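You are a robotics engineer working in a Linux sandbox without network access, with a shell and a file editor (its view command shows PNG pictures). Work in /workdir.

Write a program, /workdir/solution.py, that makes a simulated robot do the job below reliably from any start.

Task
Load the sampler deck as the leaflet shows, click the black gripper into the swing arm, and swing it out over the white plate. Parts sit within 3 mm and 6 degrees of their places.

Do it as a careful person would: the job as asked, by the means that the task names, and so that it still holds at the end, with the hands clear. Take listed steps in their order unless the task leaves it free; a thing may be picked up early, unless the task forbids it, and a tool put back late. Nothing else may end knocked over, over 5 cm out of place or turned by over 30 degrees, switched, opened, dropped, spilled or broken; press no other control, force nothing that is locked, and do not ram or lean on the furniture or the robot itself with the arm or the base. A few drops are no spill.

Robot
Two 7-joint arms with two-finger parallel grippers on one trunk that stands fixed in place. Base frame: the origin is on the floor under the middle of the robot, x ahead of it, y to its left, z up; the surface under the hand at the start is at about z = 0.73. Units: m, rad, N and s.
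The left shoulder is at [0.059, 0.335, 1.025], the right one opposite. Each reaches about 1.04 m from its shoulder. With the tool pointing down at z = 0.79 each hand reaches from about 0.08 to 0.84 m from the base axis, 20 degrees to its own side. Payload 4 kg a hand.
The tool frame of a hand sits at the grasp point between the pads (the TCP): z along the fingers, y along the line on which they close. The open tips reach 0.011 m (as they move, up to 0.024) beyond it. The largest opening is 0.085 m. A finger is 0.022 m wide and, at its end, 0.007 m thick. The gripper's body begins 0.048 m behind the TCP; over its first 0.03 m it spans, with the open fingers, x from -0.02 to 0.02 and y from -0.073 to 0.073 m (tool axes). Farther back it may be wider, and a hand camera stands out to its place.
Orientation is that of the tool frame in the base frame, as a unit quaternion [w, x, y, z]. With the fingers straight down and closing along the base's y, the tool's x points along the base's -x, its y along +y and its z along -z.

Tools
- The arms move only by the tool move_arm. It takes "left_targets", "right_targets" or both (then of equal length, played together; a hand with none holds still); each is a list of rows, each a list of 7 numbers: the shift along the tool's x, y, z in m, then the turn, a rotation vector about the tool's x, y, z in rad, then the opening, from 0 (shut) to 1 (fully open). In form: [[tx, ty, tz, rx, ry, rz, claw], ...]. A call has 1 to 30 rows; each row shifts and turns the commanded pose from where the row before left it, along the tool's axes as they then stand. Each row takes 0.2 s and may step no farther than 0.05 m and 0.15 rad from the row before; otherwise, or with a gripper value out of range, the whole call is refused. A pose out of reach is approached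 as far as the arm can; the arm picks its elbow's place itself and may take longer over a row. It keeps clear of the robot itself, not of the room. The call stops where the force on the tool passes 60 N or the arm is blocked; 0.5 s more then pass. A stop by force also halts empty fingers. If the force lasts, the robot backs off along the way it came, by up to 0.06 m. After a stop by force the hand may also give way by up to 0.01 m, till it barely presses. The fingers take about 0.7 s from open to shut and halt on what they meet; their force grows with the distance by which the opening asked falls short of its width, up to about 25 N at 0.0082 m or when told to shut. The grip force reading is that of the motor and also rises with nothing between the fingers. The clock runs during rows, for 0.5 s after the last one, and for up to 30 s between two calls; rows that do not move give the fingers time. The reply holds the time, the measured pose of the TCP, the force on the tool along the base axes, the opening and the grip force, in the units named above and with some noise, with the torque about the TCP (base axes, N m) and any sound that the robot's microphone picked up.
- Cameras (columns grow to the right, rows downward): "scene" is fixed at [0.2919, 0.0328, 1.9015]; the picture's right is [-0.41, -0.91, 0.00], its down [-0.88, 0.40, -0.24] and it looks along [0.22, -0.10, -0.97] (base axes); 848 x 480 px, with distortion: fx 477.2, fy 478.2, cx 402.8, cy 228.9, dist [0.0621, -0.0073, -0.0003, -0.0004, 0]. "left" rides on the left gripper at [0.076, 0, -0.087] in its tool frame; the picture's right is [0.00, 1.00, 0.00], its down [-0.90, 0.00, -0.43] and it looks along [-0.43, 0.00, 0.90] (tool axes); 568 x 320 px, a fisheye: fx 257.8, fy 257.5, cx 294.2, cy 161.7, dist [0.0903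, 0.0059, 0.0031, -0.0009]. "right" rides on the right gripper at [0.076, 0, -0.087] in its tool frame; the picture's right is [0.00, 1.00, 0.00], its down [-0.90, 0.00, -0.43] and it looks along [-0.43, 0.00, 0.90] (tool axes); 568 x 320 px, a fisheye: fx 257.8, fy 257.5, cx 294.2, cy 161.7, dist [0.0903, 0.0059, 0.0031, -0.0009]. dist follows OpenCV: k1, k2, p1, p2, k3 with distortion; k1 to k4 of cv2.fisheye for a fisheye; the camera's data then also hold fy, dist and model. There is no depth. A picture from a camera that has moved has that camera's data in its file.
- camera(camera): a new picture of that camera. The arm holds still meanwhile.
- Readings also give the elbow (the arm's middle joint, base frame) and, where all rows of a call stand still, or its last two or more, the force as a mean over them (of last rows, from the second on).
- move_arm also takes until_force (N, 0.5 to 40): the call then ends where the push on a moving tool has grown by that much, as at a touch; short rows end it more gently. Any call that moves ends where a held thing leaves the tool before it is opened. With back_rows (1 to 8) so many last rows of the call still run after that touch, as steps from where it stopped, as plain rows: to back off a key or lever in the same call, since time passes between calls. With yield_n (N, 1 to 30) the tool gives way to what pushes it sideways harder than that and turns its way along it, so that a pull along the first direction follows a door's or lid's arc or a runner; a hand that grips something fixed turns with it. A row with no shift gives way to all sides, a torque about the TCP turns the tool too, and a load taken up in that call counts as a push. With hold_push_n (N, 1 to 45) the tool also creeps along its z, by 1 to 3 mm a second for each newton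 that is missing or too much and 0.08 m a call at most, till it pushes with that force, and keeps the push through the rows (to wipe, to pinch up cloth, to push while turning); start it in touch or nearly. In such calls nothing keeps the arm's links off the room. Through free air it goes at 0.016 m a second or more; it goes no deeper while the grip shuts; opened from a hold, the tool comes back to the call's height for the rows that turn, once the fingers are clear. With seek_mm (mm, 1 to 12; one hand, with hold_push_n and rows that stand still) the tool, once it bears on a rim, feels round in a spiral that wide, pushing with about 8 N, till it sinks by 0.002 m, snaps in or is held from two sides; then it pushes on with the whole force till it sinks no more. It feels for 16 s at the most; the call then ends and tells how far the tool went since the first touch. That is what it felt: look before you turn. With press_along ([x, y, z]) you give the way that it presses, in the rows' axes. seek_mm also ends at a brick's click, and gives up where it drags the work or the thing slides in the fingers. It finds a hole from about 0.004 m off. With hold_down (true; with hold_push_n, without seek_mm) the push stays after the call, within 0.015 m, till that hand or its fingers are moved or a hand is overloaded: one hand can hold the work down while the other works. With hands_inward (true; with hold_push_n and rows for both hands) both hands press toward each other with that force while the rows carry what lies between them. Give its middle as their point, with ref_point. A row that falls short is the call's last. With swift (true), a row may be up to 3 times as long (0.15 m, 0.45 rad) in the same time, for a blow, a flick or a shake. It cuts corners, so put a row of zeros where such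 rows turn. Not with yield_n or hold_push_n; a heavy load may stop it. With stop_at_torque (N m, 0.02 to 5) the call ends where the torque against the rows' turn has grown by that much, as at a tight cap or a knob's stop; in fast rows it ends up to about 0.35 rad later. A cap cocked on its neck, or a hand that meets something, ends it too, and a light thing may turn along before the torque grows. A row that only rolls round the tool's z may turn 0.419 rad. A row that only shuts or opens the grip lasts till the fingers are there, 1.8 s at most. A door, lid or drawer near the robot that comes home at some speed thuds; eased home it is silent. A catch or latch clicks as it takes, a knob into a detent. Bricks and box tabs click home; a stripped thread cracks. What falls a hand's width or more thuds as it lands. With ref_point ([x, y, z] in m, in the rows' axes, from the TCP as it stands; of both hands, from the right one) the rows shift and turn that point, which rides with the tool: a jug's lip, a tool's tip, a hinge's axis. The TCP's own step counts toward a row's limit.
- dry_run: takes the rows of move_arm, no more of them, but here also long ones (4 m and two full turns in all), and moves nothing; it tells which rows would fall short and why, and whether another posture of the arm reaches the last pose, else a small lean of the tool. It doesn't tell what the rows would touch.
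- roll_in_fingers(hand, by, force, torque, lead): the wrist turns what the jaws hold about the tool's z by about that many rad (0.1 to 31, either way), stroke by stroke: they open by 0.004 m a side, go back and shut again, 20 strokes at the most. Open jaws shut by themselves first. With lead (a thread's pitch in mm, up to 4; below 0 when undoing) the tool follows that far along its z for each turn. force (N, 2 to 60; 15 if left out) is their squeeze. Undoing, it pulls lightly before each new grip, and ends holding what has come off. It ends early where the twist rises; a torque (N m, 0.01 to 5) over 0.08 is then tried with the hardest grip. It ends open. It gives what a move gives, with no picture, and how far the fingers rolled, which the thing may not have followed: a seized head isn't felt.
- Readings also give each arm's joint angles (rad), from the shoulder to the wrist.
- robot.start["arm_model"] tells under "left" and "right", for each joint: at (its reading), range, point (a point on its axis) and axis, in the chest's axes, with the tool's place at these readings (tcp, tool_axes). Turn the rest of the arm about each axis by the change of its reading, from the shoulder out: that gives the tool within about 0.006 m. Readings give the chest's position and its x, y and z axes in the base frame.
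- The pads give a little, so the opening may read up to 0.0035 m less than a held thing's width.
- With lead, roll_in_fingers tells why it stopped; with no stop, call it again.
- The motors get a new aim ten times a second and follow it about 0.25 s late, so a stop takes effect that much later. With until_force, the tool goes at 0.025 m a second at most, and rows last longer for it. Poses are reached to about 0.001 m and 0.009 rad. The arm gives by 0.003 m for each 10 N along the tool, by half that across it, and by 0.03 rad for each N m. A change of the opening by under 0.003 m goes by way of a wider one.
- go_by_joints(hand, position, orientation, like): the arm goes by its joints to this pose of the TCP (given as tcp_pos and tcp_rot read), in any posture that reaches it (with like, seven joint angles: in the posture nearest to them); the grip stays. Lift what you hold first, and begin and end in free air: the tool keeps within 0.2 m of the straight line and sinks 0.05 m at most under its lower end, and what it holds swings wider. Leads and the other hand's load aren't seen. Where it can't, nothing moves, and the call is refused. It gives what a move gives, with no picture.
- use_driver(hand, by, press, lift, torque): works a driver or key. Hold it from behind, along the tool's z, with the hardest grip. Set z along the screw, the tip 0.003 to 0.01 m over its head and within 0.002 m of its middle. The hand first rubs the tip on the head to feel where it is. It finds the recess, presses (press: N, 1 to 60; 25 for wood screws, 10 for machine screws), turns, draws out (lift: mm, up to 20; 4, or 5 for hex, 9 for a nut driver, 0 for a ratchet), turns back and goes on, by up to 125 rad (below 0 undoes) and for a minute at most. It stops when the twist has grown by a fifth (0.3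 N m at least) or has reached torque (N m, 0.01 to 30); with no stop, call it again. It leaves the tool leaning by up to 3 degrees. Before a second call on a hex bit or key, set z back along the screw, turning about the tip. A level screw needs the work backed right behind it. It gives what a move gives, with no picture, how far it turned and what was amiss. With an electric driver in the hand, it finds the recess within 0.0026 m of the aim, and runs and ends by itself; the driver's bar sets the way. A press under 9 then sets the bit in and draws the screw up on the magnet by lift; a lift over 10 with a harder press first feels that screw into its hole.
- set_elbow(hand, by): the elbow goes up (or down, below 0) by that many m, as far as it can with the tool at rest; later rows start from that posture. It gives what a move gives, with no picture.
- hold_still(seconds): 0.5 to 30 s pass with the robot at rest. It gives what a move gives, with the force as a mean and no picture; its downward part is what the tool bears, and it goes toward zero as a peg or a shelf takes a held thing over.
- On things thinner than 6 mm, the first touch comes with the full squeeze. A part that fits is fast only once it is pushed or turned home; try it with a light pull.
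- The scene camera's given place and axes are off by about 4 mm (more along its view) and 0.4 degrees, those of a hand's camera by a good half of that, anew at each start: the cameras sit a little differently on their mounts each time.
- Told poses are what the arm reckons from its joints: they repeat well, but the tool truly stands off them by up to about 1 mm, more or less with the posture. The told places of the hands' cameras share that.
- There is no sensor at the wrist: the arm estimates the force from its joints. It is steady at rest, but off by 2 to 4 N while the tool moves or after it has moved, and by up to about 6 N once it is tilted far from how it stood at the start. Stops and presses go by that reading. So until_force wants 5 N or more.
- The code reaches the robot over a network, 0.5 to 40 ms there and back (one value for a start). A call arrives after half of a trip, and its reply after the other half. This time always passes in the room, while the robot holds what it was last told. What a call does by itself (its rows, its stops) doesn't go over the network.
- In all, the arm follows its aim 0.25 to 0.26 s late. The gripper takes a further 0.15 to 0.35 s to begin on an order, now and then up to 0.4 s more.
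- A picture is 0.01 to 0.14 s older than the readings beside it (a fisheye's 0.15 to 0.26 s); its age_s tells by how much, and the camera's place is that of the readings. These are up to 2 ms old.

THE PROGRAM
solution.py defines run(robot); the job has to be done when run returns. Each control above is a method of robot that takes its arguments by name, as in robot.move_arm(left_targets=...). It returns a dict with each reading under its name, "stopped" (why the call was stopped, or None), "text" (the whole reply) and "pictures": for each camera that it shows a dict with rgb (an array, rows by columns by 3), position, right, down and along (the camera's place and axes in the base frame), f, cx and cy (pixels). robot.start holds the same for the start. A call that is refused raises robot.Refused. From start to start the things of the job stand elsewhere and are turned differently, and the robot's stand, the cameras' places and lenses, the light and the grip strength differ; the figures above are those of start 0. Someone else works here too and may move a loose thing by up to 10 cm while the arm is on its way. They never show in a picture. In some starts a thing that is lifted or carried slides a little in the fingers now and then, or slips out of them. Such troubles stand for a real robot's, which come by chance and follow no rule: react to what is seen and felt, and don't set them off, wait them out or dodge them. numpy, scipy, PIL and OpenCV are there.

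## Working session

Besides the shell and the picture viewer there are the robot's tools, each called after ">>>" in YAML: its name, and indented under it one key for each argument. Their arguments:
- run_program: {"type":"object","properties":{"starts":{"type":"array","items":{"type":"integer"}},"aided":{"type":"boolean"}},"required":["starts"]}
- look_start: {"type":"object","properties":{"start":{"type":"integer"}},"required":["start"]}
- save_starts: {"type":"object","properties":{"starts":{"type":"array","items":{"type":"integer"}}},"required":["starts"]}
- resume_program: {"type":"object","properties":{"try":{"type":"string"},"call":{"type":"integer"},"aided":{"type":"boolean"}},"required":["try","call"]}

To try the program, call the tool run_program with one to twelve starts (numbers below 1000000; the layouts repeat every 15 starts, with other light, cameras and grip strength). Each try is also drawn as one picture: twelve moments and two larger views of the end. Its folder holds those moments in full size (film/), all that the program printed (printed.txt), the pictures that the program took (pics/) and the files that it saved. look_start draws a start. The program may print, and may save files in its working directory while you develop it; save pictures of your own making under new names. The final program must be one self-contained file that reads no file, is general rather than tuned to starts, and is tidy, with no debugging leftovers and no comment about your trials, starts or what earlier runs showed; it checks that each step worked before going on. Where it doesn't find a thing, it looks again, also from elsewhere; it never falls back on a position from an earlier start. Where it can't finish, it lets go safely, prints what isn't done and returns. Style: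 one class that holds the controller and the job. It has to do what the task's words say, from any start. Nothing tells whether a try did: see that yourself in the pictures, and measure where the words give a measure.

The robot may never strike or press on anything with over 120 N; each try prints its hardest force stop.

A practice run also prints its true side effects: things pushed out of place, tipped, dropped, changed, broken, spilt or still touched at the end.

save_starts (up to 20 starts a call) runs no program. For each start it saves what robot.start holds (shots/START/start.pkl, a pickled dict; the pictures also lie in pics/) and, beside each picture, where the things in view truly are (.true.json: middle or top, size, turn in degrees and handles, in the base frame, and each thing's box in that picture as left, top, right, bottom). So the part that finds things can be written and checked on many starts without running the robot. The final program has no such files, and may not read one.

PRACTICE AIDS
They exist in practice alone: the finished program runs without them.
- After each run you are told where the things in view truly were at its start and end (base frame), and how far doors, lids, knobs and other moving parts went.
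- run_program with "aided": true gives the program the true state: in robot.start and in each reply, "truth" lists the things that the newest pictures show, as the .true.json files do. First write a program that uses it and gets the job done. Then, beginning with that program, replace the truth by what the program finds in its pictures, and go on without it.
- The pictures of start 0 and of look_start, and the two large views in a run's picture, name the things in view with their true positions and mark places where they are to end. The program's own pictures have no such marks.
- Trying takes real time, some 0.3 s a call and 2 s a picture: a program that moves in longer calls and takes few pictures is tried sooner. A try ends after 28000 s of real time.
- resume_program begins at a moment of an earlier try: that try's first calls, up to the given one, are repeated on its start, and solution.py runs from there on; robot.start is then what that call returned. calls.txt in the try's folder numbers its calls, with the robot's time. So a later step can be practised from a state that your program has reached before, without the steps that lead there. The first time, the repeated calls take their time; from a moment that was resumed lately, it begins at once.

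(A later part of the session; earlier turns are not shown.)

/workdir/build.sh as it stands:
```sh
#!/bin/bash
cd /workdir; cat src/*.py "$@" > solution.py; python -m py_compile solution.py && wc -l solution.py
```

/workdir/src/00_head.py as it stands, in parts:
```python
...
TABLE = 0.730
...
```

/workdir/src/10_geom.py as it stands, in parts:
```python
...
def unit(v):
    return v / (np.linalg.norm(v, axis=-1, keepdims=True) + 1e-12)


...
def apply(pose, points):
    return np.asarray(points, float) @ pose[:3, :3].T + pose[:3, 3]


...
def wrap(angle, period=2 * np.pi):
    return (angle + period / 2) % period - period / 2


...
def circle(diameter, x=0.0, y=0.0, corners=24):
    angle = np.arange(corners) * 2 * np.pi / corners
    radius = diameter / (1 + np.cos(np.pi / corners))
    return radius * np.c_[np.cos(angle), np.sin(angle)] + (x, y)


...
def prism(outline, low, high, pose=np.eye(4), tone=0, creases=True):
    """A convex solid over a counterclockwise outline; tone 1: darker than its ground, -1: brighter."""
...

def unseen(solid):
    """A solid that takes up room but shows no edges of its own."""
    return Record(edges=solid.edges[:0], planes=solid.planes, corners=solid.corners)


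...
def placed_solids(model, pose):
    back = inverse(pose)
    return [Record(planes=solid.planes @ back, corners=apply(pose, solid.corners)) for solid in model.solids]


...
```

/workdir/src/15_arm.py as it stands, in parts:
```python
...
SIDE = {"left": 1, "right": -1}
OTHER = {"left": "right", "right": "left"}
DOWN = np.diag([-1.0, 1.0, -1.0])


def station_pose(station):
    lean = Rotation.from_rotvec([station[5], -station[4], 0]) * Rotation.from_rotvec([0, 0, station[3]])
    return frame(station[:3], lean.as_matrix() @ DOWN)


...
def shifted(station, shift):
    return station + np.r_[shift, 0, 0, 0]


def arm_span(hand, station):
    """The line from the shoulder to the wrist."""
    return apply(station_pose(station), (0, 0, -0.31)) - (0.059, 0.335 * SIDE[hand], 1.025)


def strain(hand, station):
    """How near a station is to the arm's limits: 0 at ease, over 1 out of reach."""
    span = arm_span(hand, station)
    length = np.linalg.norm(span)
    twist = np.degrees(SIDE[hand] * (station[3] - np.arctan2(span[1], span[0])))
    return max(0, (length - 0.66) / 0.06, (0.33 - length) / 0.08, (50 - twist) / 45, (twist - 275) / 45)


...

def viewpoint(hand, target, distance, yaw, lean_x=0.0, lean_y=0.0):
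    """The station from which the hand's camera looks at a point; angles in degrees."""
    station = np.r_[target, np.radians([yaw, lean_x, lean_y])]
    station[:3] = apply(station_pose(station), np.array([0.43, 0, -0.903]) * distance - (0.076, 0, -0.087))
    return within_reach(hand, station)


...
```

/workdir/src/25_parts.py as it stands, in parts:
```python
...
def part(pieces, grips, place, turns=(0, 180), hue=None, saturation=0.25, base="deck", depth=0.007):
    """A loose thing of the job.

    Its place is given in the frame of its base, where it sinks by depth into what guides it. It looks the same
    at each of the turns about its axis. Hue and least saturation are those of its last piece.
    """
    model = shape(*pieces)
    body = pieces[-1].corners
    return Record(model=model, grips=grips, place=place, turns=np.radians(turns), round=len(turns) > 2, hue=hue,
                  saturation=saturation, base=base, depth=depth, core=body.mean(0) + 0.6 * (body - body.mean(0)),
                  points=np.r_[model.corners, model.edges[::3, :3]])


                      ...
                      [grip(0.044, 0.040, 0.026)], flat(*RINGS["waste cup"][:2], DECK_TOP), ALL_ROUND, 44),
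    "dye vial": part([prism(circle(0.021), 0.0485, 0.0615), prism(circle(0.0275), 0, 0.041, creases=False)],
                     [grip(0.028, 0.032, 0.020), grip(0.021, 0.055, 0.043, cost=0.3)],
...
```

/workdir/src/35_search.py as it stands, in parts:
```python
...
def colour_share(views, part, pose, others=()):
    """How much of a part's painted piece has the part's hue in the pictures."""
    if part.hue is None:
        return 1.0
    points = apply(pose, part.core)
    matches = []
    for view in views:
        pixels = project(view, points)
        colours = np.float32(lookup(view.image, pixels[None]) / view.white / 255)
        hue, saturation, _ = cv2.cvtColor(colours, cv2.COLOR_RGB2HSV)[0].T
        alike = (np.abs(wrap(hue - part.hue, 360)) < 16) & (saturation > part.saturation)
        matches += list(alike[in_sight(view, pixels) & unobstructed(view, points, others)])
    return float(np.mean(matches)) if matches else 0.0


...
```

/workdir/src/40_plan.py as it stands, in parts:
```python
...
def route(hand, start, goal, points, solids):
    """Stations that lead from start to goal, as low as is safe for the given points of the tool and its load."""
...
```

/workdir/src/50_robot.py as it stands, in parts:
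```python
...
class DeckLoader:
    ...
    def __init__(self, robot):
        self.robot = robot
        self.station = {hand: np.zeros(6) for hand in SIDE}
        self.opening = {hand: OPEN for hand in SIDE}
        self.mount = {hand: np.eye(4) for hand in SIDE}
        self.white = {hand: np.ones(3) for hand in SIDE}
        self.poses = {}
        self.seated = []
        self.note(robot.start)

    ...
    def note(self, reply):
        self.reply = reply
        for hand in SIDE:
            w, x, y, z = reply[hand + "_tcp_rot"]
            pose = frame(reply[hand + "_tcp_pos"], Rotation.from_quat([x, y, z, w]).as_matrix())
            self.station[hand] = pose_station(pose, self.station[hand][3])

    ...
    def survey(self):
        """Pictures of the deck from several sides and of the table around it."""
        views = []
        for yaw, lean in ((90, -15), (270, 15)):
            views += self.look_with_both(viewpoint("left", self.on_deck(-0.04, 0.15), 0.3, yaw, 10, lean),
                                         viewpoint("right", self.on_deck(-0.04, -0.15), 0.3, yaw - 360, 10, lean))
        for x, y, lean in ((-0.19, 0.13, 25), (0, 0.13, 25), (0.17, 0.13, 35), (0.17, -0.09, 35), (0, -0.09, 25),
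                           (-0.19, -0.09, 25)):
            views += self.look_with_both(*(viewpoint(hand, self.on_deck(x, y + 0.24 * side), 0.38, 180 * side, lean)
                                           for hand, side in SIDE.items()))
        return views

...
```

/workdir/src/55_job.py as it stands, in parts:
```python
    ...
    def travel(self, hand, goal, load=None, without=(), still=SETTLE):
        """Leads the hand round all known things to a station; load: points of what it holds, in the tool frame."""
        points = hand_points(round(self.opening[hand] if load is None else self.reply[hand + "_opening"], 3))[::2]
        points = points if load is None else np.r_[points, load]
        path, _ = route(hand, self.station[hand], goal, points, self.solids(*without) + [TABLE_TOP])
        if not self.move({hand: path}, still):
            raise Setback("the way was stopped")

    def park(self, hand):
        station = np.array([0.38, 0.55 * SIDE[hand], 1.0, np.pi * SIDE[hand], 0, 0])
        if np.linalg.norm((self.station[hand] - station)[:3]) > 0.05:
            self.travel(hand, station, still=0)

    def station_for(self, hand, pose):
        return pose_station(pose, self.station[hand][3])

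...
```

View /workdir/v/a.png

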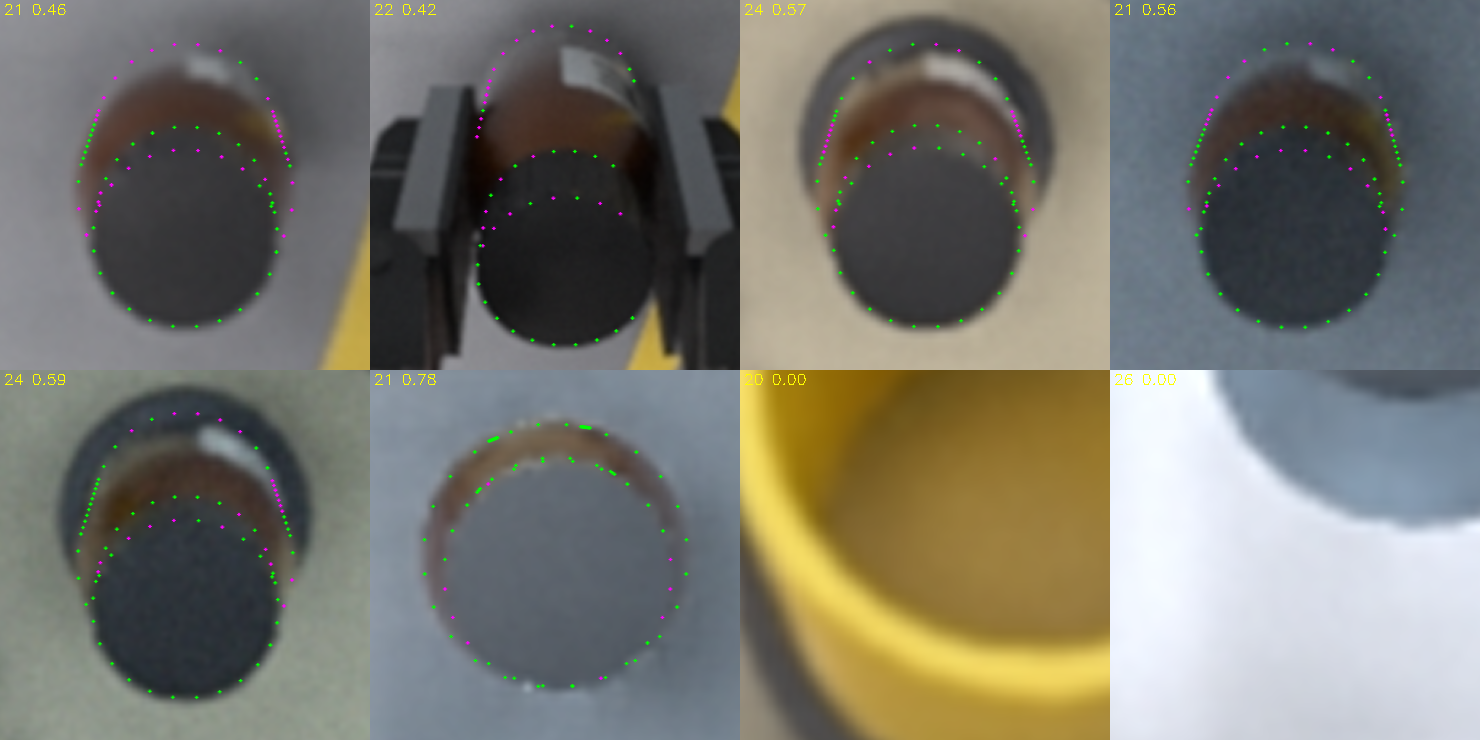

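```bash
cd /workdir && python - <<'E'
s=open('src/15_arm.py').read()
a=s.index("def strain(hand, station):"); b=s.index("def viewpoint(")
s=s[:a]+'''def posture(hand, station):
    """The arm with its elbow on top: its length, the upper arm's rise, the wrist's bend downward and its twist."""
    span = arm_span(hand, station)
    length, azimuth = np.linalg.norm(span), np.arctan2(span[1], span[0])
    rise, fall = (np.arccos(np.clip((a * a + length ** 2 - b * b) / (2 * a * length), -1, 1)) for a, b in (BONES, BONES[::-1]))
    elevation = np.arcsin(span[2] / length)
    forearm = Rotation.from_euler("ZY", (azimuth, np.pi / 2 - elevation + fall)).as_matrix()
    x, y, z = forearm.T @ station_pose(station)[:3, :3]
    twist = station[3] - azimuth
    twist += wrap(np.arctan2(-z[1], -z[0]) - twist)
    return Record(length=length, rise=np.degrees(elevation + rise), bend=np.degrees(np.arctan2(x[2], z[2])),
                  twist=np.degrees(SIDE[hand] * twist), elbow=1.025 + BONES[0] * np.sin(elevation + rise))


def strain(hand, station):
    """How near a station is to the arm's limits and singular postures: 0 at ease, over 1 out of reach."""
    arm = posture(hand, station)
    return max(0, (arm.length - 0.66) / 0.06, (0.33 - arm.length) / 0.06, (arm.rise - 72) / 10, (22 - arm.bend) / 16,
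               (arm.bend - 95) / 15, (50 - arm.twist) / 40, (arm.twist - 290) / 45)


def within_reach(hand, station):
    """The station, drawn toward the shoulder or pushed from it as far as the arm demands."""
    span = arm_span(hand, station)
    outward = np.r_[unit(span[:2]), 0]
    station = shifted(station, -max(np.linalg.norm(span[:2]) - np.sqrt(0.72 ** 2 - span[2] ** 2), 0) * outward)
    while posture(hand, station).rise > 81.5:
        station = shifted(station, 0.01 * outward)
    return station


'''+s[b:]
s=s.replace('DOWN = np.diag([-1.0, 1.0, -1.0])\n','DOWN = np.diag([-1.0, 1.0, -1.0])\nBONES = (0.421, 0.314)\n')
open('src/15_arm.py','w').write(s)

s=open('src/10_geom.py').read()
s=s.replace('''def unseen(solid):
    """A solid that takes up room but shows no edges of its own."""
    return Record(edges=solid.edges[:0], planes=solid.planes, corners=solid.corners)''','''def unseen(solid, below=np.inf):
    """A solid that takes up room but shows no edges below some height."""
    return Record(edges=solid.edges[solid.edges[:, 2] > below], planes=solid.planes, corners=solid.corners)''')
open('src/10_geom.py','w').write(s)
s=open('src/25_parts.py').read()
s=s.replace("part([prism(circle(0.021), 0.0485, 0.0615), prism(circle(0.0275), 0, 0.041, creases=False)],","part([prism(circle(0.021), 0.0485, 0.0615, creases=False),\n                      unseen(prism(circle(0.0272), 0, 0.041, creases=False), 0.022)],")
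s=s.replace("points=np.r_[model.corners, model.edges[::3, :3]])","points=np.r_[model.corners, model.edges[::3, :3]])")
open('src/25_parts.py','w').write(s)
s=open('src/35_search.py').read()
s=s.replace('''    points = apply(pose, part.core)
    matches = []''','''    points = apply(pose, part.core)
    others = [*others, *placed_solids(part.model, pose)[:-1]]
    matches = []''')
s=s.replace("return float(np.mean(matches)) if matches else 0.0","return (sum(matches) + 1) / (len(matches) + 2)")
open('src/35_search.py','w').write(s)
s=open('src/50_robot.py').read()
s=s.replace('''((-0.19, 0.13, 25), (0, 0.13, 25), (0.17, 0.13, 35), (0.17, -0.09, 35), (0, -0.09, 25),
                           (-0.19, -0.09, 25)):''','''((-0.19, 0.13, 0), (0, 0.13, 20), (0.17, 0.13, 35), (0.17, -0.09, 35), (0, -0.09, 20),
                           (-0.19, -0.09, 0)):''')
open('src/50_robot.py','w').write(s)
s=open('src/55_job.py').read()
s=s.replace('''    def station_for(self, hand, pose):''','''    def raise_elbow(self, hand):
        sag = posture(hand, self.station[hand]).elbow - self.reply[hand + "_elbow"][2]
        if sag > 0.025:
            self.note(self.robot.set_elbow(hand=hand, by=float(sag)))

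    def station_for(self, hand, pose):''')
s=s.replace('''        path, _ = route(hand,''','''        self.raise_elbow(hand)
        path, _ = route(hand,''')
s=s.replace("np.array([0.38, 0.55 * SIDE[hand], 1.0,","np.array([0.41, 0.56 * SIDE[hand], 1.0,")
open('src/55_job.py','w').write(s)
E
cat > /tmp/a.py <<'E'
exec(open('/workdir/dev/lib.py').read())
import re
# model against read joints
for l in open('/workdir/runs/013_start0/joints.txt').readlines()[::4]:
    g=[eval(x) for x in re.findall(r'\[.*?\]',l)]
for h in SIDE:
    for st in ([.4848,.2458*SIDE[h],1.0728,0.01*SIDE[h],0,0],[.41,.56*SIDE[h],1,np.pi*SIDE[h],0,0],[.6886,.0606,.7925,-2.2,.55,.35],[.6,.2,.8,SIDE[h]*2,0,0.3]):
        print(h,{k:round(float(x),2) for k,x in vars(posture(h,np.array(st))).items()},round(strain(h,np.array(st)),2))
for D in ((.575,-.185),(.575,.115),(.675,-.185),(.675,.115)):
    o=lambda x,y:np.array([D[0]+x,D[1]+y,TABLE]); r=[]
    for yaw,lean in ((90,-15),(270,15)):
        r+=[strain('left',viewpoint("left",o(-0.04,0.15),0.3,yaw,10,lean)),strain('right',viewpoint("right",o(-0.04,-0.15),0.3,yaw-360,10,lean))]
    for x,y,lean in ((-0.19, 0.13, 0), (0, 0.13, 20), (0.17, 0.13, 35), (0.17, -0.09, 35), (0, -0.09, 20),(-0.19, -0.09, 0)):
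        r+=[strain(h,viewpoint(h,o(x,y+.24*s),.38,180*s,lean)) for h,s in SIDE.items()]
    print(D,np.round(r,1))
E
python /tmp/a.py; cat dev/t8.py
```

```text
left {'length': 0.56, 'rise': 72.84, 'bend': 81.86, 'twist': 12.4, 'elbow': 1.43} 0.94
left {'length': 0.51, 'rise': 72.66, 'bend': 68.15, 'twist': 147.34, 'elbow': 1.43} 0.07
left {'length': 0.6, 'rise': 30.81, 'bend': 36.1, 'twist': -53.71, 'elbow': 1.24} 2.59
left {'length': 0.59, 'rise': 37.62, 'bend': 60.52, 'twist': 147.03, 'elbow': 1.28} 0
right {'length': 0.56, 'rise': 72.84, 'bend': 81.86, 'twist': 12.4, 'elbow': 1.43} 0.94
right {'length': 0.51, 'rise': 72.66, 'bend': 68.15, 'twist': 147.34, 'elbow': 1.43} 0.07
right {'length': 0.56, 'rise': 35.54, 'bend': 5.34, 'twist': 155.32, 'elbow': 1.27} 1.04
right {'length': 0.7, 'rise': 20.37, 'bend': 65.01, 'twist': 149.14, 'elbow': 1.17} 0.72
(0.575, -0.185) [0.  0.2 0.8 0.  0.  0.  0.  0.1 0.  0.  0.  0.  0.  0.  0.  0. ]
(0.575, 0.115) [0.  0.7 0.3 0.  0.  0.  0.  0.  0.  0.  0.  0.  0.  0.  0.  0. ]
(0.675, -0.185) [0.  0.  0.5 0.  0.  0.  0.  0.  0.  0.  0.4 0.  0.3 0.  0.5 0. ]
(0.675, 0.115) [0.  0.5 0.2 0.  0.  0.2 0.  0.1 0.  0.1 0.  0.  0.  0.  0.  0. ]
from lib import *
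for s in map(int,sys.argv[1:]):
    d=loadset(s); P={n:tpose(n,d.truth) for n in PARTS}; T=d.truth['deck leaflet']
    P['deck']=d.deck; P['swing arm']=d.deck@flat(*PIVOT,0,-np.pi/2)
    fixed=[(m,d.deck@p) for m,p in FIXTURES]+[(LEAFLET,flat(*T['centre'][:2],TABLE,np.radians(T['yaw']+90))@flat(-.0965,0)),(DECK,d.deck),(SWING_ARM,P['swing arm'])]
    out=f'{s}:'; t=time.time(); tr=0
    for n,p in PARTS.items():
        solids=scene(fixed+[(PARTS[k].model,P[k]) for k in PARTS if k!=n]).solids+[TABLE_TOP]
        goal=P[p.base]@p.place
        plans=transfers(p,P[n],[goal],solids)
        out+=f" {n[:3]}{n.split()[1][:2]} "
        if plans:
            q=plans[0]; lean=np.degrees(np.arccos(-q.hold[2,2]))*np.sign(q.hold[2,0])
            t1=time.time(); a=hand_station(q.hand,moved(P[n]@q.take.turn@q.hold,(0,0,.03))); b=hand_station(q.hand,moved(goal@q.leave.turn@q.hold,(0,0,p.depth+HOVER)))
            path,sl=route(q.hand,a,b,np.r_[hand_points(q.grip.width)[::3],apply(inverse(q.hold),p.points)],solids); tr+=time.time()-t1
            out+=f"{q.hand[0]}{[i for i,g in enumerate(p.grips) if g is q.grip][0]}{lean:+.0f} {q.cost:.1f}"+(f' v{len(path)}' if len(path)>3 else '')+(f' S{sl*1000:.0f}' if sl<0 else '')
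        else: out+='NONE'
        P[n]=goal
    print(out,'%.0fs %.0fs'%(time.time()-t,tr),flush=True)
```

```bash
cd /workdir && python - <<'E'
s=open('src/50_robot.py').read()
s=s.replace('''        self.station = {hand: np.zeros(6) for hand in SIDE}
''','''        self.station = {hand: np.array([0, 0, 0, side * (np.pi - robot.start[hand + "_joint angles"][6]), 0, 0])
                        for hand, side in SIDE.items()}
''')
open('src/50_robot.py','w').write(s)
E
cd dev && (OMP_NUM_THREADS=1 python t8.py 0 1 2 3 4 5 6 7 > /tmp/o1 & OMP_NUM_THREADS=1 python t8.py 8 9 10 11 12 13 14 > /tmp/o2; wait; cat /tmp/o1 /tmp/o2)
```

```text
0: wascu r0+38 1.7 v4 dyevi r0+10 0.9 tubbl l0+0 1.0 blutr l0-10 2.1 oratr l0+10 2.2 tipra l0+0 1.6 purtu l0+10 1.2 gretu l0+0 1.2 yeltu l0+20 1.9 redtu l0+30 2.3 asspl r0+10 2.7 placo r1-10 3.7 blagr r0-10 1.5 15s 5s
1: wascu r0+20 1.0 dyevi l0+10 1.0 tubbl l0+10 3.7 blutr l0+0 2.0 oratr l0+0 2.2 tipra l0+0 1.6 purtu l0+10 1.2 gretu r0+10 1.6 yeltu l0-20 2.7 redtu l0+10 1.4 asspl r0+10 2.8 placo r1+0 3.6 blagr r0+0 1.0 14s 2s
2: wascu r0+30 1.3 dyevi r0+20 1.1 v4 tubbl l0+0 1.0 blutr l0+10 4.7 oratr r0+0 2.2 tipra l0+0 1.6 purtu l0+0 1.2 gretu l0+20 1.6 yeltu l0+0 1.2 redtu l0+0 1.2 asspl r0+0 2.7 placo r0+10 3.6 blagr r0+0 1.0 16s 4s
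3: wascu r0+20 1.1 dyevi r0+10 0.9 tubbl l0+10 1.5 blutr r0+0 2.0 oratr l0+10 2.6 tipra l0+0 1.6 purtu l0+10 1.2 gretu l0+0 1.2 yeltu l0+46 5.6 redtu l0+0 1.2 asspl r0+10 2.8 v4 placo r0+20 3.9 blagr r0+0 1.1 13s 3s
4: wascu r0+20 1.1 dyevi r0+10 1.1 tubbl l0+0 1.0 blutr l0+30 5.1 oratr l0+0 2.2 tipra l0+0 1.6 purtu l0+38 2.1 gretu l0+0 1.2 yeltu l0+10 1.4 redtu l0+0 1.2 asspl r0+10 2.4 placo r0+10 3.5 v4 blagr r0-10 1.2 v4 12s 1s
5: wascu r0+30 1.5 v4 dyevi r0+20 1.3 tubbl l0+0 1.0 blutr l0+0 2.0 oratr l0+0 2.2 tipra l0+10 1.8 purtu l0+20 1.5 gretu l0+10 1.4 yeltu l0+0 1.3 redtu l0+10 1.8 asspl r0+20 3.3 placo r1+0 3.6 blagr r0-10 1.1 15s 4s
6: wascu r0+20 1.1 dyevi r0+10 1.1 tubbl l0+0 1.0 blutr l0+0 2.0 oratr l0+10 2.2 tipra l0+0 1.6 purtu l0+0 1.2 gretu l0+30 2.3 yeltu l0+0 1.2 redtu l0+0 1.3 asspl r0+10 2.7 v4 placo r1+10 3.7 v4 blagr r0-10 1.4 13s 2s
7: wascu r0+20 1.0 dyevi r0+10 0.9 tubbl l0+10 2.2 blutr l0+0 2.2 oratr l0+0 2.2 tipra l0+0 1.6 purtu l0+0 1.2 gretu l0+0 1.2 yeltu l0+0 1.2 redtu l0+10 1.4 asspl l0-10 2.3 placo r1-20 4.1 v4 blagr r0+20 1.2 v4 16s 2s
8: wascu r0+30 1.5 dyevi r0+10 0.9 tubbl l0+0 1.0 blutr r0+0 2.0 oratr l0+0 2.2 tipra l0+10 3.5 purtu l0+0 1.2 gretu l0+30 2.2 yeltu r0+10 1.4 redtu r0+0 1.2 asspl r0+10 2.5 placo r1+10 3.7 v4 blagr r1+0 2.5 v4 15s 3s
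9: wascu r0+30 1.4 dyevi l0+10 0.9 tubbl l0+0 1.0 blutr l0+0 2.0 oratr l0+20 2.4 tipra l0+0 1.6 purtu l0+0 1.2 gretu l0+20 2.3 yeltu l0+0 1.2 redtu l0+10 1.4 asspl r0+0 2.3 placo r1-20 4.0 v4 blagr r0+0 1.0 16s 3s
10: wascu r0+20 1.0 v4 dyevi r0+10 0.9 tubbl l0+10 1.3 blutr NONE oratr r0+10 2.3 tipra l0+10 1.7 purtu l0+20 1.5 gretu l0+20 1.6 yeltu l0+46 3.7 redtu r0+0 1.2 asspl r0+10 2.4 v4 placo r1+30 4.7 blagr r2+10 3.5 11s 2s
11: wascu r0+10 0.9 dyevi r0+30 1.5 tubbl l0+0 1.0 blutr r0+0 2.0 oratr l0+10 2.2 tipra l0+0 1.6 purtu r0+10 1.3 gretu l0+20 1.6 yeltu r0+10 1.4 redtu l0+20 1.7 asspl r0+10 2.8 placo r0+10 3.6 blagr r0+0 1.0 v4 12s 2s
12: wascu r0+10 0.8 dyevi r0+0 1.7 tubbl r0+0 1.0 blutr l0+10 2.3 oratr l0-20 2.5 tipra l0+0 1.6 purtu l0+10 1.2 gretu r0+0 1.2 yeltu l0+10 1.4 redtu l0+0 1.2 asspl r0-10 3.2 placo NONE blagr r0+0 1.0 v4 12s 1s
13: wascu r0+20 1.0 dyevi r0+10 0.9 tubbl l0+0 1.0 blutr l0+0 2.0 oratr l0+0 2.6 tipra l0+0 1.6 purtu l0+30 1.8 gretu l0+0 1.2 yeltu l0+0 1.2 redtu l0+0 1.2 asspl r0+0 3.0 v4 S-3 placo r0+10 3.5 v4 S-1 blagr r0-10 1.3 17s 4s
14: wascu r0+10 0.8 dyevi r1+0 2.6 v4 tubbl r0+0 1.1 blutr l0+10 2.0 oratr l0-20 2.7 tipra l0+0 1.6 purtu r0+0 1.2 gretu l0+0 1.4 yeltu l0+0 1.2 redtu l0+0 1.2 asspl r0+10 2.5 placo r1+10 3.7 v4 blagr r0+0 1.0 15s 2s
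```

```bash
cd /workdir && ./build.sh dev/hooks.py
```

```text
1170 solution.py
```

>>> run_program:
  starts: [0,1,2,3]
  aided: true

```text
start 0: the program ran to its end; ended at 418 s after 230 calls; force stops 0; side effects: none; picture: runs/014_start0/film.png
truly, at the start (base frame, m): tip rack middle [0.479, 0.197, 0.757], turned 39.0 degrees; tube block middle [0.406, -0.037, 0.745], turned -43.0 degrees; blue trough middle [0.559, 0.398, 0.751], turned -135.0 degrees; orange trough middle [0.64, 0.257, 0.751], turned -64.0 degrees; assay plate middle [0.498, -0.441, 0.739], turned -98.0 degrees; plate cover middle [0.68, -0.322, 0.741], turned -118.0 degrees; dye vial middle [0.72, -0.433, 0.761], turned 23.0 degrees; waste cup middle [0.927, -0.39, 0.757], turned 35.0 degrees; red cryo tube middle [0.885, 0.189, 0.762], turned 45.0 degrees; yellow cryo tube middle [0.837, 0.199, 0.762], turned 163.0 degrees; green cryo tube middle [0.629, 0.152, 0.762], turned -175.0 degrees; purple cryo tube middle [0.669, 0.18, 0.762], turned 117.0 degrees; plate gripper middle [0.463, -0.205, 0.782], turned 50.0 degrees; swing arm middle [0.705, -0.2, 0.849], turned to 0.0 degrees (shut 0.0, open 90.0); roller middle [0.545, -0.501, 0.742], turned -90.0 degrees; blue fitting middle [0.411, 0.518, 0.736], turned 0.0 degrees
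truly, at the end (base frame, m): tip rack middle [0.595, 0.075, 0.769], turned 90.0 degrees; tube block middle [0.595, 0.006, 0.757], turned -90.0 degrees; blue trough middle [0.595, -0.05, 0.763], turned 90.0 degrees; orange trough middle [0.595, -0.102, 0.763], turned -90.0 degrees; assay plate middle [0.595, -0.175, 0.751], turned -90.0 degrees; plate cover middle [0.596, -0.175, 0.763], turned 90.0 degrees; dye vial middle [0.697, -0.02, 0.773], turned 67.0 degrees; waste cup middle [0.698, 0.065, 0.77], turned 5.0 degrees; red cryo tube middle [0.554, 0.007, 0.778], turned 60.0 degrees; yellow cryo tube middle [0.582, 0.006, 0.778], turned 178.0 degrees; green cryo tube middle [0.608, 0.007, 0.778], turned -70.0 degrees; purple cryo tube middle [0.636, 0.006, 0.778], turned -3.0 degrees; plate gripper middle [0.61, -0.175, 0.832], turned 0.0 degrees; blue fitting middle [0.411, 0.518, 0.736], turned 0.0 degrees; yellow fitting middle [0.374, 0.53, 0.736], turned 0.0 degrees; green fitting middle [0.448, 0.53, 0.736], turned 0.0 degrees
truly, parts that move: swing arm turns from 0 (shut) to 90 (open) degrees: 0 at the start, 0 to 90 on the way, 90 at the end

start 1: the program ran to its end; ended at 349 s after 185 calls; force stops 0; side effects: none; picture: runs/014_start1/film.png
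truly, at the start (base frame, m): tip rack middle [0.568, 0.345, 0.757], turned -164.0 degrees; tube block middle [0.638, 0.2, 0.745], turned 90.0 degrees; blue trough middle [0.66, 0.336, 0.751], turned -174.0 degrees; orange trough middle [0.391, 0.046, 0.751], turned 6.0 degrees; assay plate middle [0.667, -0.288, 0.739], turned -89.0 degrees; plate cover middle [0.428, -0.356, 0.741], turned 142.0 degrees; dye vial middle [0.445, -0.114, 0.761], turned 0.0 degrees; waste cup middle [0.786, -0.314, 0.757], turned -100.0 degrees; red cryo tube middle [0.732, 0.382, 0.762], turned 159.0 degrees; yellow cryo tube middle [0.829, 0.224, 0.762], turned -14.0 degrees; green cryo tube middle [0.716, -0.073, 0.762], turned 163.0 degrees; purple cryo tube middle [0.716, 0.092, 0.762], turned -14.0 degrees; plate gripper middle [0.349, -0.14, 0.782], turned -140.0 degrees; swing arm middle [0.655, -0.15, 0.849], turned to 0.0 degrees (shut 0.0, open 90.0); cryo tube stand middle [0.74, 0.275, 0.742], turned -90.0 degrees; blue fitting middle [0.361, 0.568, 0.736], turned 0.0 degrees
truly, at the end (base frame, m): tip rack middle [0.545, 0.125, 0.769], turned -90.0 degrees; tube block middle [0.545, 0.056, 0.757], turned 90.0 degrees; blue trough middle [0.545, 0.0, 0.763], turned -90.0 degrees; orange trough middle [0.545, -0.051, 0.763], turned 90.0 degrees; assay plate middle [0.651, -0.218, 0.739], turned -89.0 degrees; plate cover middle [0.428, -0.356, 0.741], turned 142.0 degrees; dye vial middle [0.647, 0.03, 0.773], turned 104.0 degrees; waste cup middle [0.647, 0.115, 0.77], turned -89.0 degrees; red cryo tube middle [0.504, 0.057, 0.778], turned 159.0 degrees; yellow cryo tube middle [0.532, 0.057, 0.778], turned 31.0 degrees; green cryo tube middle [0.558, 0.057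, 0.778], turned 163.0 degrees; purple cryo tube middle [0.586, 0.056, 0.778], turned -119.0 degrees; plate gripper middle [0.349, -0.14, 0.782], turned -140.0 degrees; swing arm middle [0.655, -0.15, 0.849], turned to 0.0 degrees (shut 0.0, open 90.0); green fitting middle [0.398, 0.58, 0.736], turned 0.0 degrees; blue fitting middle [0.361, 0.568, 0.736], turned 0.0 degrees
truly, parts that move: swing arm turns from 0 (shut) to 90 (open) degrees: 0 at the start, 0 to 0 on the way, 0 at the end
()
         ~~~~~^^
  File "solution.py", line 1114, in run
    self.install(name)
    ~~~~~~~~~~~~^^^^^^
  File "solution.py", line 1066, in install
    plan = transfers(PARTS[name], self.poses[name], [self.goal(name)], self.solids(name) + [TABLE_TOP])[0]
           ~~~~~~~~~~~~~~~~~~~~~~~~~~~~~~~~~~~~~~~~~~~~~~~~~~~~~~~~~~~~~~~~~~~~~~~~~~~~~~~~~~~~~~~~~~~~^^^
IndexError: list index out of range

start 2: the program ran to its end; ended at 441 s after 233 calls; force stops 0; side effects: none; picture: runs/014_start2/film.png
truly, at the start (base frame, m): tip rack middle [0.372, -0.026, 0.757], turned -58.0 degrees; tube block middle [0.45, 0.284, 0.745], turned -14.0 degrees; blue trough middle [0.624, 0.201, 0.751], turned 94.0 degrees; orange trough middle [0.359, 0.107, 0.751], turned 99.0 degrees; assay plate middle [0.569, -0.402, 0.739], turned -155.0 degrees; plate cover middle [0.717, -0.366, 0.741], turned 117.0 degrees; dye vial middle [0.601, -0.27, 0.761], turned -124.0 degrees; waste cup middle [0.878, -0.356, 0.757], turned -150.0 degrees; red cryo tube middle [0.619, 0.263, 0.762], turned -170.0 degrees; yellow cryo tube middle [0.669, 0.288, 0.762], turned 115.0 degrees; green cryo tube middle [0.797, 0.355, 0.762], turned -89.0 degrees; purple cryo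 tube middle [0.447, 0.149, 0.762], turned 66.0 degrees; plate gripper middle [0.468, -0.243, 0.782], turned -142.0 degrees; swing arm middle [0.655, -0.2, 0.849], turned to 0.0 degrees (shut 0.0, open 90.0)
truly, at the end (base frame, m): tip rack middle [0.545, 0.075, 0.769], turned 90.0 degrees; tube block middle [0.545, 0.006, 0.757], turned 90.0 degrees; blue trough middle [0.545, -0.05, 0.763], turned 90.0 degrees; orange trough middle [0.545, -0.102, 0.763], turned 90.0 degrees; assay plate middle [0.545, -0.175, 0.751], turned 90.0 degrees; plate cover middle [0.546, -0.175, 0.763], turned 90.0 degrees; dye vial middle [0.647, -0.02, 0.773], turned -154.0 degrees; waste cup middle [0.646, 0.065, 0.77], turned -90.0 degrees; red cryo tube middle [0.504, 0.006, 0.778], turned -95.0 degrees; yellow cryo tube middle [0.531, 0.007, 0.778], turned 115.0 degrees; green cryo tube middle [0.558, 0.007, 0.778], turned -89.0 degrees; purple cryo tube middle [0.585, 0.006, 0.778], turned 127.0 degrees; plate gripper middle [0.56, -0.175, 0.832], turned 0.0 degrees; green fitting middle [0.398, 0.53, 0.736], turned 0.0 degrees; roller middle [0.495, -0.543, 0.742], turned -90.0 degrees; roller middle [0.495, -0.585, 0.742], turned -90.0 degrees
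truly, parts that move: swing arm turns from 0 (shut) to 90 (open) degrees: 0 at the start, 0 to 90 on the way, 90 at the end

start 3: the program ran to its end; ended at 456 s after 249 calls; force stops 0; side effects: none; picture: runs/014_start3/film.png
truly, at the start (base frame, m): tip rack middle [0.593, 0.283, 0.757], turned 85.0 degrees; tube block middle [0.651, 0.162, 0.745], turned 85.0 degrees; blue trough middle [0.429, 0.201, 0.751], turned 178.0 degrees; orange trough middle [0.699, 0.284, 0.751], turned -148.0 degrees; assay plate middle [0.632, -0.296, 0.739], turned -106.0 degrees; plate cover middle [0.822, -0.362, 0.741], turned -64.0 degrees; dye vial middle [0.645, -0.416, 0.761], turned -13.0 degrees; waste cup middle [0.836, -0.457, 0.757], turned 95.0 degrees; red cryo tube middle [0.457, 0.339, 0.762], turned 52.0 degrees; yellow cryo tube middle [0.93, 0.173, 0.762], turned -180.0 degrees; green cryo tube middle [0.435, 0.094, 0.762], turned 50.0 degrees; purple cryo tube middle [0.51, 0.319, 0.762], turned 100.0 degrees; plate gripper middle [0.428, -0.054, 0.782], turned -101.0 degrees; swing arm middle [0.705, -0.2, 0.849], turned to 0.0 degrees (shut 0.0, open 90.0); cryo tube stand middle [0.79, 0.225, 0.742], turned -90.0 degrees; roller middle [0.545, -0.501, 0.742], turned -90.0 degrees
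truly, at the end (base frame, m): tip rack middle [0.595, 0.075, 0.769], turned 90.0 degrees; tube block middle [0.595, 0.006, 0.757], turned 90.0 degrees; blue trough middle [0.595, -0.05, 0.763], turned 90.0 degrees; orange trough middle [0.595, -0.102, 0.763], turned 90.0 degrees; assay plate middle [0.595, -0.175, 0.751], turned -90.0 degrees; plate cover middle [0.595, -0.174, 0.763], turned -90.0 degrees; dye vial middle [0.697, -0.02, 0.773], turned 32.0 degrees; waste cup middle [0.697, 0.065, 0.77], turned 140.0 degrees; red cryo tube middle [0.554, 0.006, 0.778], turned 172.0 degrees; yellow cryo tube middle [0.581, 0.007, 0.778], turned -120.0 degrees; green cryo tube middle [0.609, 0.006, 0.778], turned 169.0 degrees; purple cryo tube middle [0.635, 0.006, 0.778], turned 37.0 degrees; plate gripper middle [0.61, -0.175, 0.832], turned 0.0 degrees; green fitting middle [0.448, 0.53, 0.736], turned 0.0 degrees; yellow fitting middle [0.374, 0.53, 0.736], turned 0.0 degrees; white fitting middle [0.337, 0.518, 0.736], turned 0.0 degrees
truly, parts that move: swing arm turns from 0 (shut) to 90 (open) degrees: 0 at the start, 0 to 90 on the way, 90 at the end
```

```bash
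cd /workdir; cp solution.py dev/sol_014.py; for s in 0 3; do echo "--- $s"; awk '/===== assay plate/{p=1} p' runs/014_start$s/log.txt | cut -c1-260; done; for s in 1 2; do echo "--- $s"; grep -n 'note\|move_arm\|set_elbow' runs/014_start$s/log.txt | cut -c1-260; done
```

```text
--- 0
[169 301s] ===== assay plate right w 0.054 turn 0 lean 10 cost 2.7 [70.0, 70.0]
[172 307s] take v57 [-0.7, 0.1, 0.0] [0.0, 0.0, 0.1] agr 0.84 m -1.00 n342 TRUE-est [1, 1, 0] tilt 0
[175 314s] grip F[-1.1, -0.5, 0.1] op0.0539 g24.6
[176 314s] held v58 [0.3, 0.6, 0.4] [-0.1, -0.1, -0.2] agr 0.44 m 0.44 n322 TRUE-est [1, -1, 1] tilt 0
[179 318s] held v59 [0.4, -0.0, 0.1] [-0.0, -0.2, -0.1] agr 0.46 m 0.46 n321 TRUE-est [0, 0, 1] tilt 0
[179 318s] align [0.1, 0.7, 0.2, 0.7, 0.1, 2.0] reg [0.3, -0.3, 0.4] [0.1, 0.0, -0.0]
[181 321s] seat [0.3, 0.5, 0.6, -0.7, -4.1, -2.0] F[-1.3, -0.2, 1.1] op0.0539 g25.2
[184 326s] inspect v60 [-0.0, 0.2, 1.2] [-0.1, -0.0, -0.1] agr 0.77 m 0.77 n342 TRUE-est [0, 1, -2] tilt 0
[184 326s] inspect v60 [-0.4, 0.2, 0.0] [0.0, 0.0, -0.1] agr 0.74 m 0.74 n342 TRUE-est [1, 1, 0] tilt 0
[184 326s] ===== plate cover right w 0.03 turn 90 lean -10 cost 3.7 [46.0, 46.0]
[186 331s] take v61 [0.3, 1.0, 0.0] [0.0, 0.0, 0.4] agr 0.49 m -1.00 n156 TRUE-est [-1, 0, 0] tilt 0
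[189 337s] grip F[-1.3, 0.4, 0.9] op0.0319 g24.3
[190 337s] held v62 [0.6, 0.1, -0.2] [-0.0, 0.0, 0.1] agr 0.44 m 0.44 n127 TRUE-est [0, -1, 0] tilt 0
[194 348s] held v63 [-0.5, -0.2, -0.3] [0.0, -0.1, -0.0] agr 0.54 m 0.54 n127 TRUE-est [0, 0, 0] tilt 0
[194 348s] align [0.7, 0.3, -0.0, 0.7, -0.4, 5.6] reg [-0.9, -0.2, 0.3] [0.0, -0.1, -0.0]
[196 351s] seat [0.4, -0.5, -0.6, -0.7, -3.9, 4.2] F[-1.1, 0.0, 1.1] op0.0319 g24.6
[199 355s] inspect v64 [0.9, -0.1, 0.9] [-0.8, -0.1, -0.3] agr 0.44 m 0.44 n156 TRUE-est [1, 0, -2] tilt 0
[199 355s] inspect v64 [1.0, -0.0, -0.0] [0.0, 0.0, 0.0] agr 0.43 m 0.43 n156 TRUE-est [1, 1, -2] tilt 0
[199 355s] ===== black gripper right w 0.032 turn 0 lean -10 cost 1.5 [48.0, 48.0]
[202 363s] take v65 [-0.0, 0.2, 0.0] [0.0, 0.0, 0.3] agr 0.79 m -1.00 n181 TRUE-est [0, 0, 0] tilt 0
[205 369s] grip F[-1.3, -0.4, 1.1] op0.0341 g25.4
[206 369s] held v66 [-0.5, 0.5, -0.1] [-0.1, -0.1, 0.1] agr 0.72 m 0.72 n146 TRUE-est [1, -1, 0] tilt 0
[209 375s] held v67 [0.0, 0.0, 0.1] [-0.1, 0.0, 0.0] agr 0.67 m 0.67 n146 TRUE-est [1, -1, 0] tilt 1
[209 375s] align [-0.3, 0.5, -0.2, 1.0, 5.6, 4.9] reg [-0.1, -0.5, 0.3] [-0.0, 0.0, -0.0]
[211 379s] seat [0.2, 0.5, 2.3, 3.2, 1.1, 7.9] F[-0.9, 2.0, 4.7] op0.0341 g25.0
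[212 379s]     move_arm ['heard: snap']
[212 381s] seat [0.2, 1.1, 1.5, 1.8, 1.2, -3.5] F[-5.0, 2.3, 16.5] op0.0341 g24.9
[213 384s] seat [0.2, -0.2, -6.2, 0.4, -2.9, 6.5] F[-8.3, 2.2, 19.7] op0.0341 g24.2
[214 385s] seat [0.2, -0.3, -7.3, 1.8, -0.2, -2.1] F[-6.0, 1.6, 19.9] op0.0341 g24.7
[217 390s] inspect v68 [0.2, 1.2, 0.9] [0.4, -0.0, -0.0] agr 0.77 m 0.77 n181 TRUE-est [1, 0, 0] tilt 0
[217 390s] inspect v68 [0.2, 1.3, 0.0] [0.0, 0.0, 0.1] agr 0.74 m 0.74 n181 TRUE-est [1, -1, 1] tilt 0
[217 390s] note swing 1.1394967556368467 right
[222 404s] grip F[-2.9, -0.2, 1.3] op0.0229 g24.7
[223 405s] grip F[-4.7, -2.3, 1.4] op0.0232 g24.6
[224 407s] grip F[-10.1, -4.4, 3.6] op0.0232 g25.1
[225 409s] grip F[-15.7, -3.3, 3.4] op0.0232 g25.1
[226 409s]     move_arm ['heard: click']
[226 410s] grip F[-19.2, -3.3, 5.1] op0.0232 g24.2
--- 3
[190 344s] ===== assay plate right w 0.054 turn 0 lean 10 cost 2.8 [70.0, 70.0]
[193 352s] take v62 [-0.2, -0.3, 0.0] [0.0, 0.0, -0.0] agr 0.75 m -1.00 n342 TRUE-est [0, 1, 0] tilt 0
[196 358s] grip F[-0.2, -1.4, 0.7] op0.054 g39.8
[197 358s] held v63 [-0.9, 0.4, -0.2] [-0.1, -0.4, 0.0] agr 0.41 m 0.41 n342 TRUE-est [0, 0, 1] tilt 0
[200 362s] held v64 [-0.3, 0.0, 0.0] [-0.0, -0.2, 0.0] agr 0.46 m 0.46 n343 TRUE-est [-1, -1, 1] tilt 0
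[200 362s] align [-0.7, -0.1, -1.2, 8.7, 6.9, -1.7] reg [0.2, 0.2, 0.6] [0.0, 0.1, -0.2]
[202 365s] seat [0.2, 0.2, 0.7, 1.3, -2.9, 0.6] F[-2.9, -3.7, 4.8] op0.054 g39.5
[205 370s] inspect v65 [0.3, -0.2, 1.1] [-0.1, 0.0, 0.1] agr 0.73 m 0.73 n342 TRUE-est [0, 1, -2] tilt 0
[205 370s] inspect v65 [-0.1, -0.2, 0.0] [0.0, 0.0, 0.1] agr 0.69 m 0.69 n342 TRUE-est [0, 1, 0] tilt 0
[205 370s] ===== plate cover right w 0.007 turn 0 lean 20 cost 3.9 [23.0, 23.0]
[207 373s] take v66 [-0.4, -0.2, 0.0] [0.0, 0.0, -0.3] agr 0.74 m -1.00 n83 TRUE-est [0, 1, 0] tilt 0
[210 380s] grip F[-1.9, -3.3, 0.1] op0.008 g39.6
[211 380s] held v67 [-0.9, 0.3, -0.7] [0.0, -0.0, 0.0] agr 0.76 m 0.76 n64 TRUE-est [0, -1, 0] tilt 0
[214 385s] held v68 [0.1, 0.4, 0.1] [-0.0, -0.0, -0.0] agr 0.76 m 0.76 n63 TRUE-est [0, -1, 1] tilt 0
[214 385s] align [-1.1, -0.3, -0.8, -0.7, 1.6, 2.5] reg [0.7, -0.0, 0.9] [0.0, 0.1, -0.1]
[216 388s] seat [-0.2, -0.4, -0.5, -1.3, 0.8, 7.2] F[-1.1, -2.2, 0.9] op0.008 g40.0
[219 392s] inspect v69 [0.3, 0.5, -0.1] [0.0, 0.2, 0.1] agr 0.75 m 0.75 n82 TRUE-est [0, 1, -2] tilt 0
[219 392s] inspect v69 [0.2, 0.5, 0.0] [0.0, 0.0, 0.1] agr 0.75 m 0.75 n82 TRUE-est [0, 1, -2] tilt 0
[219 392s] ===== black gripper right w 0.032 turn 0 lean 0 cost 1.1 [48.0, 48.0]
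[221 396s] take v70 [0.5, 0.0, 0.0] [0.0, 0.0, -0.5] agr 0.67 m -1.00 n175 TRUE-est [-1, 0, 0] tilt 0
[224 403s] grip F[-0.7, -0.9, 3.2] op0.034 g39.9
[225 403s] held v71 [-0.8, 0.5, 0.3] [0.1, -0.2, 0.1] agr 0.55 m 0.55 n132 TRUE-est [1, 0, 0] tilt 0
[229 413s] held v72 [0.4, -0.3, 0.4] [0.1, -0.2, -0.0] agr 0.66 m 0.66 n134 TRUE-est [0, -1, -1] tilt 0
[229 413s] align [0.0, 1.1, 0.5, -2.6, 0.6, -0.9] reg [0.2, -0.4, 0.5] [-0.1, 0.1, -0.1]
[231 417s] seat [0.4, -0.0, 1.8, 5.4, 0.8, 7.9] F[-2.6, -1.4, 4.2] op0.034 g40.2
[232 417s]     move_arm ['heard: snap', "stopped in row 10 (right hand): the force on the tool changed by as much as was asked; the commanded pose now lies on the row's line, as far along as the tool got"]
[232 420s] seat [0.1, 0.5, 0.9, 2.6, 0.8, -0.6] F[-1.4, -0.8, 4.2] op0.034 g40.0
[233 422s] seat [0.2, 0.5, 0.9, 2.6, 0.8, -3.4] F[-3.2, -1.8, 12.6] op0.034 g39.8
[234 424s] seat [0.2, 0.5, 0.8, 2.6, 2.2, -2.0] F[-7.1, -2.0, 27.1] op0.034 g39.2
[237 430s] inspect v73 [0.2, 0.4, 0.8] [0.0, -0.0, -0.0] agr 0.77 m 0.77 n173 TRUE-est [0, 0, 0] tilt 0
[237 430s] inspect v73 [0.2, 0.7, 0.0] [0.0, 0.0, 0.0] agr 0.75 m 0.75 n173 TRUE-est [0, -1, 1] tilt 0
[237 430s] note swing 1.1490574985053763 right
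[241 442s] grip F[-3.1, -3.9, 2.8] op0.0228 g40.2
[242 444s] grip F[-2.4, -1.2, 1.8] op0.0228 g39.8
[243 445s] grip F[-5.6, -2.2, 2.9] op0.0232 g39.5
[244 447s] grip F[-8.0, -2.6, 3.3] op0.0232 g39.4
[245 447s]     move_arm ['heard: click']
[245 449s] grip F[-12.7, -3.1, 7.2] op0.0232 g40.1
--- 1
25:[66 121s]     move_arm ["stopped in row 4 (left hand): the force on the tool changed by as much as was asked; the commanded pose now lies on the row's line, as far along as the tool got"]
26:[67 122s]     move_arm ["stopped in row 6 (left hand): the force on the tool changed by as much as was asked; the commanded pose now lies on the row's line, as far along as the tool got"]
95:[176 331s]     move_arm ["stopped in row 11 (right hand): the force on the tool changed by as much as was asked; the commanded pose now lies on the row's line, as far along as the tool got"]
96:[177 334s]     move_arm ["stopped in row 3 (right hand): the force on the tool changed by as much as was asked; the commanded pose now lies on the row's line, as far along as the tool got"]
97:[177 335s] note assay plate the fingers met something
98:[185 348s] note assay plate again 0.8640838460363192
--- 2
116:[215 402s]     move_arm ['heard: snap']
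122:[220 413s] note swing 0.952486725955155 right
127:[229 432s]     move_arm ['heard: click']
```

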